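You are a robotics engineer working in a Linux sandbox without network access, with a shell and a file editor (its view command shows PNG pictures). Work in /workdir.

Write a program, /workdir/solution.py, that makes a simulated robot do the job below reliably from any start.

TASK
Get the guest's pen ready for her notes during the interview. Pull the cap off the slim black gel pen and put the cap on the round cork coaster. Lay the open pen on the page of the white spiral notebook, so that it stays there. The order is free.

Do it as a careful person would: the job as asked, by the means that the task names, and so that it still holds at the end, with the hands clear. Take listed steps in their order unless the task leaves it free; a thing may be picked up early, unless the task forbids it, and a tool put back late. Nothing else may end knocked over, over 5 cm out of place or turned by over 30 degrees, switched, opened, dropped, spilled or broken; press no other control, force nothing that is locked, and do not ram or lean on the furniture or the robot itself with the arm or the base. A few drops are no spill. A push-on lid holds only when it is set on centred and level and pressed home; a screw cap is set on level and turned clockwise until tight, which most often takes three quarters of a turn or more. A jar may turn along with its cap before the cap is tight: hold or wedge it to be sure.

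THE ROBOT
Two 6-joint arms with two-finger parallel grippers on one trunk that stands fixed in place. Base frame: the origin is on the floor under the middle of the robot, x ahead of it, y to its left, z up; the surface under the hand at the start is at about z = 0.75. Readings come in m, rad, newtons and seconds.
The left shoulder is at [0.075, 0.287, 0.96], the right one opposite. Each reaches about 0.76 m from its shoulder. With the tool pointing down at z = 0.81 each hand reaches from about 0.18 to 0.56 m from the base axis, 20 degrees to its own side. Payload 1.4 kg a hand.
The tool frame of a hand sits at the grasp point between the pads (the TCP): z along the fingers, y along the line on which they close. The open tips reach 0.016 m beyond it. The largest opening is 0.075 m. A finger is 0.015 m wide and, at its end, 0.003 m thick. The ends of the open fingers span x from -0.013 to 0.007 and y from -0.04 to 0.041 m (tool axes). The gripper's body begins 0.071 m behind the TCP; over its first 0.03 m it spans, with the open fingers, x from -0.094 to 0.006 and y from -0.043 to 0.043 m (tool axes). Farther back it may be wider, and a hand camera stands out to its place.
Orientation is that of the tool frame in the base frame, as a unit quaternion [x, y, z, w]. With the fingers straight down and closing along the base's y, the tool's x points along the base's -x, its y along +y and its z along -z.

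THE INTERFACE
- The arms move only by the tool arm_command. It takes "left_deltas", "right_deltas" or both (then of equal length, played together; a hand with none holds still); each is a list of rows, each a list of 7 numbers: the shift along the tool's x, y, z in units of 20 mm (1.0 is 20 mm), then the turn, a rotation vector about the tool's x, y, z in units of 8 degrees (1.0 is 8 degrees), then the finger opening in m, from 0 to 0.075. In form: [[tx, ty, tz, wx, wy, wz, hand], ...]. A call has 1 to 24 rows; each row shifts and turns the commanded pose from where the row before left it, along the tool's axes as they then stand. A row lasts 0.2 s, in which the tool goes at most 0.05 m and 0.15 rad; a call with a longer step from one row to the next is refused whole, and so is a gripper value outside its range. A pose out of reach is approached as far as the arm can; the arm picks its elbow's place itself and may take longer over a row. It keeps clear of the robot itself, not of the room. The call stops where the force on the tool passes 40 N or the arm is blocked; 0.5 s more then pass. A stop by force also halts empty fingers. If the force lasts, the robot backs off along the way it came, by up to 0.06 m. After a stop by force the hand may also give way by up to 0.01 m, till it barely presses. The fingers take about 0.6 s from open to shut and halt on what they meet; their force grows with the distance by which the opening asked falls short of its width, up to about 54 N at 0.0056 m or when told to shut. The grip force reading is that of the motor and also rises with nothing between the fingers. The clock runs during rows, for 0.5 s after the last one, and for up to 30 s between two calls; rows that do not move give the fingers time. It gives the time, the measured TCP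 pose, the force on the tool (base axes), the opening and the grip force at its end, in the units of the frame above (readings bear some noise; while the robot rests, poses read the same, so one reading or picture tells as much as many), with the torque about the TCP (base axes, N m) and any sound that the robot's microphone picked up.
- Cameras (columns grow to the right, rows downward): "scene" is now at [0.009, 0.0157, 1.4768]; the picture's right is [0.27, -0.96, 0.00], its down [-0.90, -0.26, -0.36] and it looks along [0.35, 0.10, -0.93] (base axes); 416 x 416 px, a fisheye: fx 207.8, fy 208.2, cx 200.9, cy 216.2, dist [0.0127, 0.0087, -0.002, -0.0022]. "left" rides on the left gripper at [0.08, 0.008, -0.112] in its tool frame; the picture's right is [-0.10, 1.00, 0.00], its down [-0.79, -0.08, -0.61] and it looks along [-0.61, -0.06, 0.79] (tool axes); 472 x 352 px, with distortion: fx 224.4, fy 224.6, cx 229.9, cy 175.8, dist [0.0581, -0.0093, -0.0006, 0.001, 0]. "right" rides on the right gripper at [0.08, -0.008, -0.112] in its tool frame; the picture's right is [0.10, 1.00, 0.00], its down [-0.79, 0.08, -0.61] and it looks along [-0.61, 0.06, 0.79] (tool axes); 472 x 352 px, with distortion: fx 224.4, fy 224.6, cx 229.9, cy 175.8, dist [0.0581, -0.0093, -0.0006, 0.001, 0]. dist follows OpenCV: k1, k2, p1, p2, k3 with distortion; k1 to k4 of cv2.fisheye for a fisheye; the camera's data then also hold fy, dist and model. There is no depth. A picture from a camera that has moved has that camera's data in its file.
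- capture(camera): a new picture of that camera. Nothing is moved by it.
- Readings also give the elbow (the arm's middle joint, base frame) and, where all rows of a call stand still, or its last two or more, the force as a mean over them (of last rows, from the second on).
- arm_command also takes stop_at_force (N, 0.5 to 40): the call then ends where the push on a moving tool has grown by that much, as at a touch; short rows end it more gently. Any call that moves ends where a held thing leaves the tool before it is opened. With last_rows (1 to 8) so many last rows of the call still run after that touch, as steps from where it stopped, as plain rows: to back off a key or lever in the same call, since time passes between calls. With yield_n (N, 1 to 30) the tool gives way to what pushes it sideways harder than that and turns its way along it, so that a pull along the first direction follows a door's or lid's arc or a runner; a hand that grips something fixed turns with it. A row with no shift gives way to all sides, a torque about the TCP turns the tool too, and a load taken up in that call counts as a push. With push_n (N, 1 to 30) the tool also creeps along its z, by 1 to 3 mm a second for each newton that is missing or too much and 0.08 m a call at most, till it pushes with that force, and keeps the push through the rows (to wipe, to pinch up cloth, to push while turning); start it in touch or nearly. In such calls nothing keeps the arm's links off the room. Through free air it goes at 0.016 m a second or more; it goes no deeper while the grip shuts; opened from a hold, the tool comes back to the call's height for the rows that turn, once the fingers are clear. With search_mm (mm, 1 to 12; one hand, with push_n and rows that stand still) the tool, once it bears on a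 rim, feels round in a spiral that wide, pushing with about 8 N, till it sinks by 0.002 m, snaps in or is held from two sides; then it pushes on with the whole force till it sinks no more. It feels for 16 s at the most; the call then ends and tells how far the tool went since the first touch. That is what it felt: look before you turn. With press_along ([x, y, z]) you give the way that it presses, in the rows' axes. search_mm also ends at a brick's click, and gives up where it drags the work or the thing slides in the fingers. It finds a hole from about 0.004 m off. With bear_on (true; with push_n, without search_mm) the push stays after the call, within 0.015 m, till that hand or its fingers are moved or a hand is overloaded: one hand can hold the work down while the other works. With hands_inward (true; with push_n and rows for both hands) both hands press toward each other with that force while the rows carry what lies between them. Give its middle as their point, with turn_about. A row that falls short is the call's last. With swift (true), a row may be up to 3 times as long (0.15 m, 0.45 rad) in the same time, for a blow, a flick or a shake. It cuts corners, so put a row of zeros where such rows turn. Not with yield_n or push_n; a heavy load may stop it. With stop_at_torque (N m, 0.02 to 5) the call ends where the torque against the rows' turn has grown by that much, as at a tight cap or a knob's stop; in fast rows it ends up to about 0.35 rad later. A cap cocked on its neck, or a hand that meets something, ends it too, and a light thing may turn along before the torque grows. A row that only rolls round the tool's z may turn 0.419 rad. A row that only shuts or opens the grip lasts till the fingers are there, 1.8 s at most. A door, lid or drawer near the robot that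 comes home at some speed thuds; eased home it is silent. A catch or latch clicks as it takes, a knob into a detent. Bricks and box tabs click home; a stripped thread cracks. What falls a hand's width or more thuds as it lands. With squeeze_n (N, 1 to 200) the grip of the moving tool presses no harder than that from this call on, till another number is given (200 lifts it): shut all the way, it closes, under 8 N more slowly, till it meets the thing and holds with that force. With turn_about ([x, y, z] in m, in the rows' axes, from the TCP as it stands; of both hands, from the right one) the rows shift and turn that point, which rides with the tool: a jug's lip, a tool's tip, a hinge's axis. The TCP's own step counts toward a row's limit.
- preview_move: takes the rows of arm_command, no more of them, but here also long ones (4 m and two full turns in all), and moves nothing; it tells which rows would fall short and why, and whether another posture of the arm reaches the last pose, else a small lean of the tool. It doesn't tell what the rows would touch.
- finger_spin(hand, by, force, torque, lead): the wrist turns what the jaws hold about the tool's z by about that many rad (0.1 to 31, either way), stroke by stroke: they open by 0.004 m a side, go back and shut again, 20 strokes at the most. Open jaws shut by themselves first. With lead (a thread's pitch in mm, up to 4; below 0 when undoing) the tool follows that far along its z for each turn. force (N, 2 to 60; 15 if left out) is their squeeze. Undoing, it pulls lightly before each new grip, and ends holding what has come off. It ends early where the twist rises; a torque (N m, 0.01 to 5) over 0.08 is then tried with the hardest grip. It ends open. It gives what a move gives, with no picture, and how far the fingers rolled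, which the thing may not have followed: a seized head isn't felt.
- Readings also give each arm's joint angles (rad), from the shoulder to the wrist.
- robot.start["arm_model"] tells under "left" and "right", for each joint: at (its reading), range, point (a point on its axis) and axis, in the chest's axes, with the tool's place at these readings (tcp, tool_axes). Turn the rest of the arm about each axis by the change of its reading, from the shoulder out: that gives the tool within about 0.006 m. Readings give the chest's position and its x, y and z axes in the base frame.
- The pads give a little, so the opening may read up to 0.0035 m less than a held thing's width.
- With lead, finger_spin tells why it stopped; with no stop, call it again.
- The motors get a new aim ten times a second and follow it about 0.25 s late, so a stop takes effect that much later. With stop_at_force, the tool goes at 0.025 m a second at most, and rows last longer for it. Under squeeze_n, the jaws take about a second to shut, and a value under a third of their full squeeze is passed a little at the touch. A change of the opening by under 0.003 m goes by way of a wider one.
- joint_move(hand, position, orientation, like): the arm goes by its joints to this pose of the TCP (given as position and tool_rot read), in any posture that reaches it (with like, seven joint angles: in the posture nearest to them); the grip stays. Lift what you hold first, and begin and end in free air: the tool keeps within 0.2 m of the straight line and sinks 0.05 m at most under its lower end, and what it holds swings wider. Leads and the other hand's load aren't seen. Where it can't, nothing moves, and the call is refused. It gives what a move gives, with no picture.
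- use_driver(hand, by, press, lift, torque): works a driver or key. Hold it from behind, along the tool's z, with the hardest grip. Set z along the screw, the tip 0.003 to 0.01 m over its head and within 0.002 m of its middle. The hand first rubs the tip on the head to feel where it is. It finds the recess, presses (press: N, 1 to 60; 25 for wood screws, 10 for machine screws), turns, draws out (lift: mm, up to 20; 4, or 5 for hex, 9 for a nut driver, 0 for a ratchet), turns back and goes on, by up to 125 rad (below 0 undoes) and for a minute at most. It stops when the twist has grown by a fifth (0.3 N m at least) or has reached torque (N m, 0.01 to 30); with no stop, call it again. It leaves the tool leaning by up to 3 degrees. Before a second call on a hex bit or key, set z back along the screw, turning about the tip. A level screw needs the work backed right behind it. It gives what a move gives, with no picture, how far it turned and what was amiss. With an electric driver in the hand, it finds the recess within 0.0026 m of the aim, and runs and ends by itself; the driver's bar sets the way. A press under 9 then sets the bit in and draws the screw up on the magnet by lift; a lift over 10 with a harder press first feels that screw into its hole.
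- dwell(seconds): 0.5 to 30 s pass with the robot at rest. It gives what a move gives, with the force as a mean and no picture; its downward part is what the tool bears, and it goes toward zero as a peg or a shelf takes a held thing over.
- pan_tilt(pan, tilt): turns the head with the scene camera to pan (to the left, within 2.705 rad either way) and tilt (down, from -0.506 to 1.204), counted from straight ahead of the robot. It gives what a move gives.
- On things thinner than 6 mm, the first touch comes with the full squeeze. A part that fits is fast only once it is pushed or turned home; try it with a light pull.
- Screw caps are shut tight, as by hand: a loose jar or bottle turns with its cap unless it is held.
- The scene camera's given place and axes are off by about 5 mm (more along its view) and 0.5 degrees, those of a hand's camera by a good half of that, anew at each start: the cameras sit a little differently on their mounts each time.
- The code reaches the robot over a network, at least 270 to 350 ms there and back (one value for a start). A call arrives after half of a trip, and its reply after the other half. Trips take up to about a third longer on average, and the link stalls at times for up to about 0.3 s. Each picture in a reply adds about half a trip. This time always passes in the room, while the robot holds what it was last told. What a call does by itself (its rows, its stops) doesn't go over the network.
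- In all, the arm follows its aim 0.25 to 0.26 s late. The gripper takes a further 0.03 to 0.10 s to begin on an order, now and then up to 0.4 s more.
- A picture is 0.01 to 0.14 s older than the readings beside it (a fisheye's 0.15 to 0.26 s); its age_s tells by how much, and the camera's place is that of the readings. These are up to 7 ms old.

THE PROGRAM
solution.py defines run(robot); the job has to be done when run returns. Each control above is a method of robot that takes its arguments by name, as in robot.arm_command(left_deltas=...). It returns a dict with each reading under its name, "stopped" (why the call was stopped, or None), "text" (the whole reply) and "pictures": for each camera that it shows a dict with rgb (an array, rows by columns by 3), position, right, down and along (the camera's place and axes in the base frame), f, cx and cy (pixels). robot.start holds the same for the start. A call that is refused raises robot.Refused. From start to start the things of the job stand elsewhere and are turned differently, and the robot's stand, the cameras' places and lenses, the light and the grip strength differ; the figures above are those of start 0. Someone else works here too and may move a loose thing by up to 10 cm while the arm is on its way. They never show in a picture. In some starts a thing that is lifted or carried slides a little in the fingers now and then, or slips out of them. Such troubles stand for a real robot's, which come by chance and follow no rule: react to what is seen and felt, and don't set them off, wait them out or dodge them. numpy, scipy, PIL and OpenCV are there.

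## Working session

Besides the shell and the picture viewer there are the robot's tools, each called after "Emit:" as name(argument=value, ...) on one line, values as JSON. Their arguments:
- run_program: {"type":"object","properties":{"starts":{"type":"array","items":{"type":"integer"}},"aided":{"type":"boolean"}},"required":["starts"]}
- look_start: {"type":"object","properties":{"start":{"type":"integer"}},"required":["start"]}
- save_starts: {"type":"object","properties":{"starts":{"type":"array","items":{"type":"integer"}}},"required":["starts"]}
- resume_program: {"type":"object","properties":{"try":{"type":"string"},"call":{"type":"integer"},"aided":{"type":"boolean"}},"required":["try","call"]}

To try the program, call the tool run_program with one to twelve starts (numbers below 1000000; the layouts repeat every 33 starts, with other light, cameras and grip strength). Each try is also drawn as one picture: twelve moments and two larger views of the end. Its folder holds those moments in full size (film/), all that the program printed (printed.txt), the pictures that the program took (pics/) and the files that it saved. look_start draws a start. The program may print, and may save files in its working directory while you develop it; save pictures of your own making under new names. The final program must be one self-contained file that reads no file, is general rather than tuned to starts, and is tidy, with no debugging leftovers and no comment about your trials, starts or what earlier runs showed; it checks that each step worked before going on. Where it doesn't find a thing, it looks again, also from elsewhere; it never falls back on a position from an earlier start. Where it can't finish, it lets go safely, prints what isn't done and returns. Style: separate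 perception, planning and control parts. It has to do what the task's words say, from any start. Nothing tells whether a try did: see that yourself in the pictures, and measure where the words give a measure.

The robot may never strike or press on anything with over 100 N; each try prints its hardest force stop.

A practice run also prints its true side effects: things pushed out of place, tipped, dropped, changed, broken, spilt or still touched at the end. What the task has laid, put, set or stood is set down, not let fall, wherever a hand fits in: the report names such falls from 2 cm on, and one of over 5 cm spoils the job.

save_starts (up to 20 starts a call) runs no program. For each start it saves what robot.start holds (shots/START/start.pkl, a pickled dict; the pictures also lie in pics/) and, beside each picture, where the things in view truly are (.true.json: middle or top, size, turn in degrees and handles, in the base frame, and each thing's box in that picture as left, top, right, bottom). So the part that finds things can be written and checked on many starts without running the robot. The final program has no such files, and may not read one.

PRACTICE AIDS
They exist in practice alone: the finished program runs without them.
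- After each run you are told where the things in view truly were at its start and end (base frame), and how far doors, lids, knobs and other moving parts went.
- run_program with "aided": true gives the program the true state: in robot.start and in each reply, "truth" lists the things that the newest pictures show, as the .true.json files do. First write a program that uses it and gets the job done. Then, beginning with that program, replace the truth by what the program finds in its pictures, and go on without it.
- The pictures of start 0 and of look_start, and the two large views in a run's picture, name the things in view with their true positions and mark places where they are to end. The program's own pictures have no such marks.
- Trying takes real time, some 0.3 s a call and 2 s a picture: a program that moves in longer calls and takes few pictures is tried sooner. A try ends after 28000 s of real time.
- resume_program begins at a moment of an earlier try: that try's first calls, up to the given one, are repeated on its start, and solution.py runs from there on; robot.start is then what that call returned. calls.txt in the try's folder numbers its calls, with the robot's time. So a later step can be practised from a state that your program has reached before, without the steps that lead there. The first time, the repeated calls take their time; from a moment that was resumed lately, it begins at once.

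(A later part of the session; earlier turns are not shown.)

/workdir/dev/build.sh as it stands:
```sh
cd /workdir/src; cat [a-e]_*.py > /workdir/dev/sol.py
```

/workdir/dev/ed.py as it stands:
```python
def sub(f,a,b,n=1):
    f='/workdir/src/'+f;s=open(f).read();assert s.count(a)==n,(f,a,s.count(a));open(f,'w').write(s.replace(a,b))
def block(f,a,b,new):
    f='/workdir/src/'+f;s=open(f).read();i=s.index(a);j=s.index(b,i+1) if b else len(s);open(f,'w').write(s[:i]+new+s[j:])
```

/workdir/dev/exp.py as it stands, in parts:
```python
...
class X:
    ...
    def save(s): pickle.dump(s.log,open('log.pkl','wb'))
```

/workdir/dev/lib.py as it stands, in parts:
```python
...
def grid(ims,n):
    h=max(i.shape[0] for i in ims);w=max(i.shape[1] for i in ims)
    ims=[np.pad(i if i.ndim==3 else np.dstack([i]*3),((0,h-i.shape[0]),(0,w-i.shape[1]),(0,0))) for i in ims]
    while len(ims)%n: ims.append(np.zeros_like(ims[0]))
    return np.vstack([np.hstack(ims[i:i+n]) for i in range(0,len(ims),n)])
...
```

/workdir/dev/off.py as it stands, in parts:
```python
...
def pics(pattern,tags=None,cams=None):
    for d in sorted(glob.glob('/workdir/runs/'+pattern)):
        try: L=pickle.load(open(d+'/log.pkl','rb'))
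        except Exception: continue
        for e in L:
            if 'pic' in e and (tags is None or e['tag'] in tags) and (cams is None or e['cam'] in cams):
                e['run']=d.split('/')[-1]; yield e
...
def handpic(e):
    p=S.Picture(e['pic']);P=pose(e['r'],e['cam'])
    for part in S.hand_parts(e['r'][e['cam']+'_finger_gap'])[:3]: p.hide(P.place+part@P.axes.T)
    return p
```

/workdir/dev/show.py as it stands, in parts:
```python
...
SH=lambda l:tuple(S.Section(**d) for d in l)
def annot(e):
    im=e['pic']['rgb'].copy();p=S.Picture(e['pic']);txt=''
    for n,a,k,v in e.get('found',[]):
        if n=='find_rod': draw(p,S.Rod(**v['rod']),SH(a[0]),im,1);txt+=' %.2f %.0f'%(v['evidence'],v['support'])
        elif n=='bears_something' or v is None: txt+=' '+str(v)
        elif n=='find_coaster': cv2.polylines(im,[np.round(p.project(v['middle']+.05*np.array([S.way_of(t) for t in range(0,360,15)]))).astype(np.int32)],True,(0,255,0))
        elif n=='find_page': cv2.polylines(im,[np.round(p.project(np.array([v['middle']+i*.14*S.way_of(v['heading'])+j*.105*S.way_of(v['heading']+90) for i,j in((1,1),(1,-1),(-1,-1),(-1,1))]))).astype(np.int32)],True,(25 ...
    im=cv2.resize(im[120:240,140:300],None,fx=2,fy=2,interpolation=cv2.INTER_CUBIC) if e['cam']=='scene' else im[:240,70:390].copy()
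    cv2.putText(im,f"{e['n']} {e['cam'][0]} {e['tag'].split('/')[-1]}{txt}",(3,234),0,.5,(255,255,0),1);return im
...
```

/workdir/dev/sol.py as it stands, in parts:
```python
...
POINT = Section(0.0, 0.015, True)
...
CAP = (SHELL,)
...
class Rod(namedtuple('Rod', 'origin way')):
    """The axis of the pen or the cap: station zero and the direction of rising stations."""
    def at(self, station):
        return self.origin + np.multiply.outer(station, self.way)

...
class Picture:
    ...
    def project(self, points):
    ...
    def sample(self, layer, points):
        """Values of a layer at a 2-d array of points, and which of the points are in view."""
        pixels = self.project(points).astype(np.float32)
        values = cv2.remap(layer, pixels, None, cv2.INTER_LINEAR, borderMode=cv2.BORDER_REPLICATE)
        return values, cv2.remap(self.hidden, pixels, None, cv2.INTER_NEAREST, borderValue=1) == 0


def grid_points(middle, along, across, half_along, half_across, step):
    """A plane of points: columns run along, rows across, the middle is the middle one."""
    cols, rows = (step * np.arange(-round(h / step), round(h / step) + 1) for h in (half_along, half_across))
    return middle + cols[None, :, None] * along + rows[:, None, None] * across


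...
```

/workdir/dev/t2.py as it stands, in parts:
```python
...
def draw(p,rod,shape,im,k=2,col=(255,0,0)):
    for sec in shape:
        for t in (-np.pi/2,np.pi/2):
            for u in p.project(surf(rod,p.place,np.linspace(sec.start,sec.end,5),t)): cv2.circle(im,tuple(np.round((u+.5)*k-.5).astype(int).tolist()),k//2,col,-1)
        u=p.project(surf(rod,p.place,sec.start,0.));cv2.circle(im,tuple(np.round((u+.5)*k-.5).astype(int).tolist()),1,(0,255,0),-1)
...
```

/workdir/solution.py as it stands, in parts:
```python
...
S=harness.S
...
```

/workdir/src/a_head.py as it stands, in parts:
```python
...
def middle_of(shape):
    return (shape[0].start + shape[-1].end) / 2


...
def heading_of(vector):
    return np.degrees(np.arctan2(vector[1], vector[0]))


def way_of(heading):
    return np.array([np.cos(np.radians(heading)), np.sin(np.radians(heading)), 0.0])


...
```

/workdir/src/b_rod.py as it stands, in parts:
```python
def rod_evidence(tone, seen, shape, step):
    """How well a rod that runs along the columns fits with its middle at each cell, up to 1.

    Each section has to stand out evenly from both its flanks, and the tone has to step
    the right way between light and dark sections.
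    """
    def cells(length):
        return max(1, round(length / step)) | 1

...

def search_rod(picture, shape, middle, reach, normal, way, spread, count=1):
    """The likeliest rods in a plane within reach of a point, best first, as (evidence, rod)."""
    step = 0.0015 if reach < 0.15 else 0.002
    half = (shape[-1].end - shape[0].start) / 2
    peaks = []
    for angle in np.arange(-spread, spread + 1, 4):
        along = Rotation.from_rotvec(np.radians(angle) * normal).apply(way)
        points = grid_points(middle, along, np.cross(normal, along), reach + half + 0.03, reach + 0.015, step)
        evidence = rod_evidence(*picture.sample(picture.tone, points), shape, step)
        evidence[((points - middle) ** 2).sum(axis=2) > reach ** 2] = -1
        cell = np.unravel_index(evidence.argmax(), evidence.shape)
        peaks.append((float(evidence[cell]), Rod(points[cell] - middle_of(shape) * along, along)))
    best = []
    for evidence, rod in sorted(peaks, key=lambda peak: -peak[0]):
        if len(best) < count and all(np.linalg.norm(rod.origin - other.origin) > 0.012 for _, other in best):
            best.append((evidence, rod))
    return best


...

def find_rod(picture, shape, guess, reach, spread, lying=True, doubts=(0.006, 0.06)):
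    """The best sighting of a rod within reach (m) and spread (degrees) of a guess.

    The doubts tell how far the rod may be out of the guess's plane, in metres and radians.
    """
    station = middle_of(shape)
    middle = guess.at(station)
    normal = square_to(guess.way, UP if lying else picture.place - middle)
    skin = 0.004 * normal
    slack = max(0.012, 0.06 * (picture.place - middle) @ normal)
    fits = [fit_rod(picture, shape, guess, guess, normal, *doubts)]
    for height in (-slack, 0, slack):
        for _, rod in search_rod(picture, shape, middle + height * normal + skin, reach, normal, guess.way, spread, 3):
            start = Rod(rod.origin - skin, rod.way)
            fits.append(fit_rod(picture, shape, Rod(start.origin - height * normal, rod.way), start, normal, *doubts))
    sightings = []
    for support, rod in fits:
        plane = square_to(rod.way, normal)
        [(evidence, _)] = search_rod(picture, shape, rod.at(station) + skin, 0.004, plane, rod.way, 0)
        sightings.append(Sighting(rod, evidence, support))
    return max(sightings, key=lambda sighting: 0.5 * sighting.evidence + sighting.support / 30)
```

View /workdir/m.png

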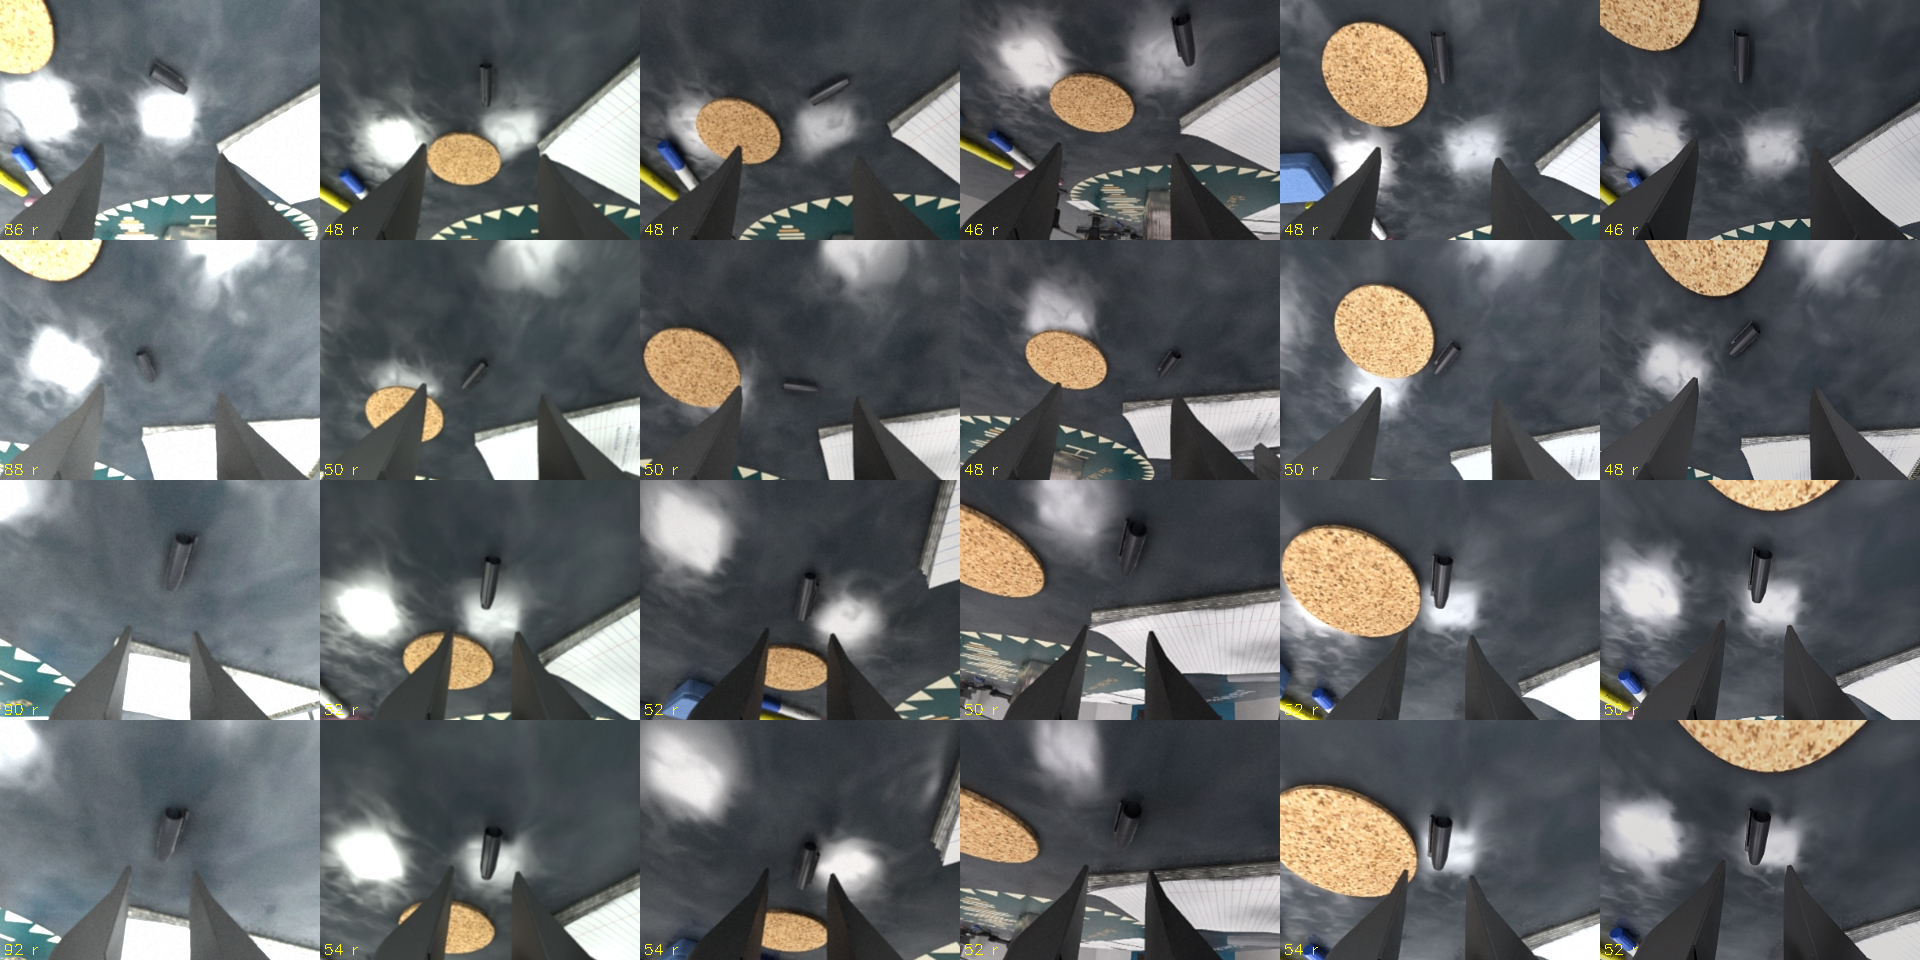

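View /workdir/m2.png

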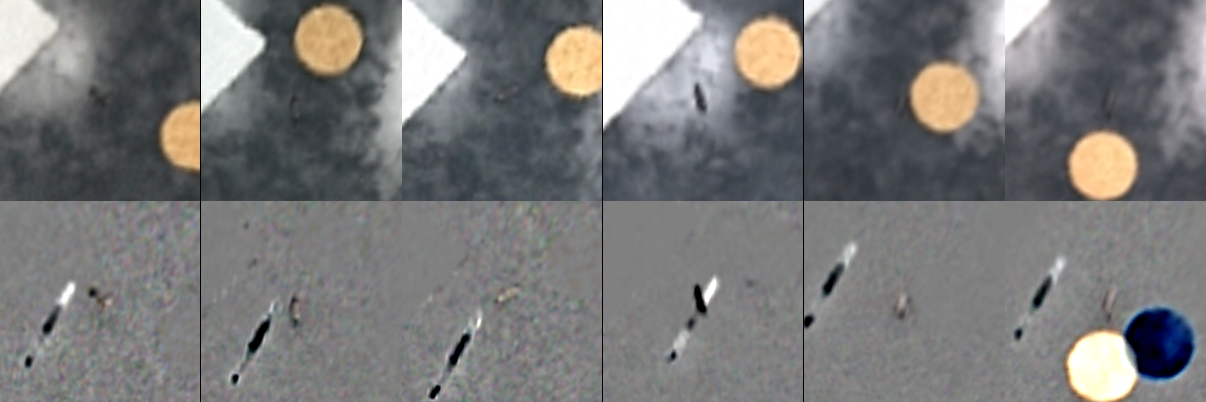

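```bash
cd /workdir/dev; python3 - <<'E'
from ed import *
block('b_rod.py','def rod_evidence','def search_rod','''def cells(length, step):
    return max(1, round(length / step)) | 1


def shifted(layer, step, along, across=0.0):
    """What a layer holds at an offset from each cell."""
    return np.roll(layer, (-round(across / step), -round(along / step)), axis=(0, 1))


def pen_evidence(tone, seen, shape, step):
    """How well a pen that runs along the columns fits with its middle at each cell, up to 1.

    Each section has to stand out evenly from both its flanks, and the tone has to step
    the right way between light and dark sections.
    """
    middle = middle_of(shape)
    core = cv2.blur(tone, (cells(0.005, step),) * 2)
    left, right = (core - shifted(core, step, 0, side * 0.0095) for side in (1, -1))
    ridge = np.tanh(np.maximum(np.minimum(left, right), np.minimum(-left, -right)) / 0.2) * seen
    rise = np.tanh((shifted(core, step, 0.005) - shifted(core, step, -0.005)) / 0.4) * seen
    slack = np.ones((1, cells(0.008, step)))
    terms = [(middle_of([POINT]), cv2.dilate(ridge, slack))]
    for before, section in zip(shape, shape[1:]):
        span = cells(section.end - section.start - 0.014, step)
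        terms.append((middle_of([section]), cv2.blur(ridge - np.abs(rise), (span, 1))))
        if before.light != section.light:
            terms.append((section.start, cv2.dilate(rise if section.light else -rise, slack)))
    beyond = cv2.blur(np.maximum(ridge, 0), (cells(0.012, step), 1))
    overrun = sum(shifted(beyond, step, side * (middle + 0.014)) for side in (1, -1)) / 2
    total = sum(shifted(layer * seen, step, station - middle) for station, layer in terms)
    in_view = sum(shifted(seen, step, station - middle) for station, _ in terms)
    return (total - overrun) / np.maximum(0.7 * in_view + 0.3 * len(terms), 0.75 * len(terms))


def cap_evidence(tone, seen, shape, step):
    """The same for the loose cap: two dark rims with a sheen between them, which both end with it."""
    half = (shape[0].end - shape[0].start) / 2
    fine = cv2.blur(tone, (cells(0.005, step), 1))
    rims = []
    for side in (1, -1):
        outer, inner = (np.tanh((shifted(fine, step, 0, side * off) - fine) / 0.15) for off in (0.004, -0.004))
        rim = cv2.dilate(0.4 * outer + 0.6 * np.minimum(outer, inner), np.ones((cells(0.003, step), 1)))
        rims.append(shifted(rim * seen, step, 0, side * 0.0055))
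    both = np.minimum(*rims)
    beyond = cv2.blur(np.maximum(both, 0), (cells(0.015, step), 1))
    overrun = np.maximum(*(shifted(beyond, step, side * (half + 0.016)) for side in (1, -1)))
    band = cv2.blur(tone, (cells(0.003, step), cells(0.011, step)))
    ends = sum(shifted(cv2.dilate(np.tanh((shifted(band, step, side * 0.007) - band) / 0.2),
                                  np.ones((1, cells(0.009, step)))), step, side * (half - 0.003)) for side in (1, -1))
    return 0.7 * cv2.blur(both, (cells(2 * half - 0.006, step), 1)) + 0.15 * ends - 0.7 * overrun


''')
sub('b_rod.py',"""    step = 0.0015 if reach < 0.15 else 0.002
""","""    step, evidence_of = (0.001, cap_evidence) if shape == CAP else (max(0.0015, reach / 100), pen_evidence)
""")
sub('b_rod.py',"evidence = rod_evidence(","evidence = evidence_of(")
E
sh build.sh; cat > t4.py <<'E'
from show import *
P=[e for e in pics('009*') if e['tag']=='']+[e for e in pics('008_start1') if 66<=e['n']<=94][:10]+list(pics('007*',['upR']))
for i,e in enumerate(P):
    c=np.array(e['T']['pen cap']['centre']);t0=time.time()
    F=S.search_rod(handpic(e),S.CAP,c,.13,S.UP,S.way_of(0),90,8)
    d=[np.linalg.norm(r.at(.123)-c) for v,r in F]
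    tr=[(v,x,(S.heading_of(r.way)-e['T']['pen cap']['yaw'])%180-90) for (v,r),x in zip(F,d) if x<.03];fa=[v for (v,r),x in zip(F,d) if x>=.03]
    print('%.2f %2.0fmm %3.0f'%(tr[0][0],1000*tr[0][1],tr[0][2]) if tr else '     --      ','f%.2f'%(fa[0] if fa else -F[-1][0]),end=' | ' if i%5<4 else '\n')
print(time.time()-t0)
E
python3 t4.py
```

```text
0.55 16mm  -1 f0.52 | 0.36 17mm  -1 f0.39 | 0.66 13mm  -1 f0.37 | 0.39  9mm  -1 f0.31 |      --       f0.28
0.53  5mm   4 f0.50 | 0.49  7mm   4 f0.32 | 0.75  9mm   0 f0.36 | 0.73  8mm   0 f0.39 |      --       f0.30
0.92 12mm   3 f0.55 |      --       f0.36 | 0.74 11mm  -5 f0.46 | 0.72 13mm  -5 f0.77 | 0.86 17mm  -1 f-0.29
0.72 12mm  -2 f0.52 | 0.45 18mm  -6 f0.49 | 0.63 19mm   2 f0.37 | 0.48 10mm   6 f0.48 |      --       f0.36
0.60 15mm  10 f0.37 | 0.61 10mm  10 f0.34 | 0.85 10mm  10 f0.43 | 0.79 10mm   2 f0.39 | 0.65 14mm   6 f0.34
0.78 12mm  -1 f0.38 | 0.84 13mm  -1 f0.38 | 0.86 19mm  -1 f0.40 | 0.80 18mm  -1 f0.37 | 0.88 25mm  -1 f0.64
0.87 17mm  -1 f-0.35 | 0.90 13mm  -1 f0.37 | 0.96 11mm   3 f-0.38 | 0.76 18mm  -1 f0.35 | 0.88 12mm  -1 f0.37
0.96 11mm   3 f0.45 | 0.76 22mm  -5 f0.46 | 0.69 20mm  -1 f0.50 | 0.67 19mm  -5 f0.41 | 0.57 26mm  -9 f0.47
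0.78 15mm  -2 f0.35 | 0.87  3mm  -3 f0.43 |      --       f0.45 | 0.90  9mm   2 f0.37 | 0.85  5mm   1 f0.47
0.83 21mm   3 f0.47 | 0.89 13mm  -1 f-0.38 | 0.5706307888031006
```

```bash
cd /workdir/dev; cat > t5.py <<'E'
from show import *
P=[e for e in pics('009*') if e['tag']==''];P=[e for i,e in enumerate(P) if i%5<4]+[e for e in pics('008_start1') if 66<=e['n']<=94][:10:3]+list(pics('007*',['upR']))[:4]
A=[];B=[]
for i,e in enumerate(P):
    c=np.array(e['T']['pen cap']['centre']);p=handpic(e)
    F=S.search_rod(p,S.CAP,c,.13,S.UP,S.way_of(0),90,8);F+=S.search_rod(p,S.CAP,c,.025,S.UP,S.way_of(e['T']['pen cap']['yaw']+90),8,1)
    for out,sel in((A,lambda x:x<.03),(B,lambda x:x>=.03)):
        for v,r in F:
            if sel(np.linalg.norm(r.at(.123)-c)):
                w=r.way*np.sign(r.way@S.way_of(e['T']['pen cap']['yaw']+90))
                im=p.sample(p.rgb,S.grid_points(r.at(.123),np.cross(S.UP,w),w,.022,.045,.0004))[0]
                im=np.ascontiguousarray(255*(im/255)**.7);cv2.putText(im,'%.2f'%v,(3,14),0,.5,(255,255,0),1);out.append(im);break
save(np.vstack([grid(A,16),grid(B[:32],16)]),'/workdir/m.png')
E
python3 t5.py
```

```text
(no output)
```

View /workdir/m.png

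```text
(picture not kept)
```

```bash
cd /workdir/dev; python3 - <<'E'
from ed import *
block('b_rod.py','def cap_evidence','def search_rod','''def cap_evidence(tone, seen, shape, step):
    """The same for the loose cap: a dark tube with darker rims, which both end with it."""
    half = (shape[0].end - shape[0].start) / 2
    fine = cv2.blur(tone, (cells(0.007, step), 1))
    seen = cv2.erode(seen.astype(np.uint8), np.ones((cells(0.005, step),) * 2))
    rims = []
    for side in (1, -1):
        outer, inner = (np.tanh((shifted(fine, step, 0, side * off) - fine) / 0.12) for off in (0.006, -0.004))
        rim = cv2.dilate(0.3 * outer + 0.7 * np.minimum(outer, inner), np.ones((cells(0.003, step), 1)))
        rims.append(shifted(rim * seen, step, 0, side * 0.005))
    both = np.minimum(*rims)
    beyond = cv2.blur(np.maximum(both, 0), (cells(0.015, step), 1))
    overrun = np.maximum(*(shifted(beyond, step, side * (half + 0.016)) for side in (1, -1)))
    band = cv2.blur(tone, (cells(0.003, step), cells(0.011, step)))
    ends = sum(shifted(cv2.dilate(np.tanh((shifted(band, step, side * 0.007) - band) / 0.2),
                                  np.ones((1, cells(0.007, step)))), step, side * (half - 0.002)) for side in (1, -1))
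    paleness = np.maximum(band - np.percentile(tone[::4, ::4], 35) - 0.25, 0)
    return cv2.blur(0.8 * both - paleness, (cells(2 * half, step), 1)) + 0.1 * ends - 0.5 * overrun


''')
E
sh build.sh; python3 t4.py
```

```text
0.41 17mm  -5 f0.45 | 0.22 14mm   3 f0.27 | 0.65 15mm  -1 f0.41 | 0.47 16mm  -1 f0.28 |      --       f0.21
0.51  6mm   4 f0.27 | 0.76  7mm   8 f0.23 | 0.70 10mm   0 f0.31 | 0.75  8mm   0 f0.27 |      --       f0.27
0.95 12mm  -1 f0.51 |      --       f0.31 | 0.78 12mm  -5 f0.40 | 0.74 15mm  -5 f0.75 | 0.83 16mm  -1 f0.23
0.78 12mm  -6 f0.31 | 0.59 15mm -10 f0.25 | 0.60 16mm  -2 f0.30 | 0.47 10mm   2 f0.56 |      --       f0.39
0.44 15mm   6 f0.29 | 0.68  5mm   6 f0.25 | 0.81 11mm   2 f0.25 | 0.83 10mm   2 f0.33 | 0.53 15mm   6 f0.34
0.83 12mm  -1 f0.26 | 0.87 12mm  -1 f0.25 | 0.85 18mm  -1 f0.32 | 0.82 17mm  -1 f0.32 | 0.90 25mm  -1 f0.41
0.87 17mm   3 f0.20 | 0.90 13mm   3 f0.30 | 0.89 10mm  -1 f0.24 | 0.77 21mm   3 f0.22 | 0.90 14mm   3 f0.23
0.87 11mm  -1 f0.29 | 0.80 21mm  -1 f0.29 | 0.75 19mm  -1 f0.20 | 0.77 18mm  -1 f0.20 | 0.59 16mm  -5 f0.20
0.73 16mm  -2 f0.30 | 0.94  3mm  -3 f0.32 | 0.67 16mm   0 f0.32 | 0.91  8mm   2 f0.23 | 0.96  4mm   1 f0.23
0.86 20mm   3 f0.29 | 0.88 15mm  -1 f0.32 | 0.5895166397094727
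```

```bash
cd /workdir/dev; python3 - <<'E'
from ed import *
sub('b_rod.py',"""    return cv2.blur(0.8 * both - paleness, (cells(2 * half, step), 1)) + 0.1 * ends - 0.5 * overrun
""","""    border = cv2.blur(shifted(tone, step, 0, 0.011) - shifted(tone, step, 0, -0.011), (cells(0.06, step), 1))
    return (cv2.blur(0.8 * both - 0.7 * paleness, (cells(2 * half, step), 1)) + 0.1 * ends
            - 0.5 * overrun - 0.6 * np.maximum(np.abs(border) - 0.35, 0))
""")
E
sh build.sh; python3 t4.py | head -6; python3 - <<'E'
from show import *
ims=[]
for e in pics('00[89]*'):
    for n,a,k,v in e['found']:
        if n=='find_rod' and SH(a[0])==S.OPEN_PEN:
            p=handpic(e);r=S.Rod(**v['rod']);im=cv2.resize(e['pic']['rgb'],None,fx=3,fy=3,interpolation=cv2.INTER_CUBIC);draw(p,r,S.OPEN_PEN,im,3)
            u=(3*p.project(r.at(.05))).astype(int);im=np.pad(im,((250,250),(250,250),(0,0)))[u[1]+30:u[1]+470,u[0]+170:u[0]+330].copy()
            cv2.putText(im,'%.2f %.0f'%(v['evidence'],v['support']),(3,14),0,.5,(255,0,0),1);ims.append(im)
save(grid(ims[:12],12),'/workdir/m.png')
E
```

```text
0.40 18mm  -5 f0.38 | 0.22 14mm   3 f0.27 | 0.65 15mm  -1 f0.28 | 0.47 16mm  -1 f0.28 |      --       f0.21
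0.51  6mm   4 f0.20 | 0.76  7mm   8 f0.23 | 0.70 10mm   0 f0.24 | 0.75  8mm   0 f0.27 |      --       f0.27
0.92 11mm  -1 f0.25 |      --       f0.31 | 0.78 12mm  -5 f0.26 | 0.67 15mm  -1 f0.38 | 0.84 16mm  -1 f0.23
0.63 14mm  -6 f0.31 | 0.59 15mm -10 f0.23 | 0.60 16mm  -2 f0.23 | 0.47 10mm   2 f0.37 |      --       f0.39
0.42 25mm  -2 f0.29 | 0.68  5mm   6 f0.26 | 0.81 11mm   2 f0.24 | 0.83 10mm   2 f0.33 | 0.51  7mm   2 f0.34
0.83 12mm  -1 f0.26 | 0.87 12mm  -1 f0.25 | 0.85 18mm  -1 f0.36 | 0.76 17mm  -1 f0.36 | 0.90 25mm  -1 f0.41
```

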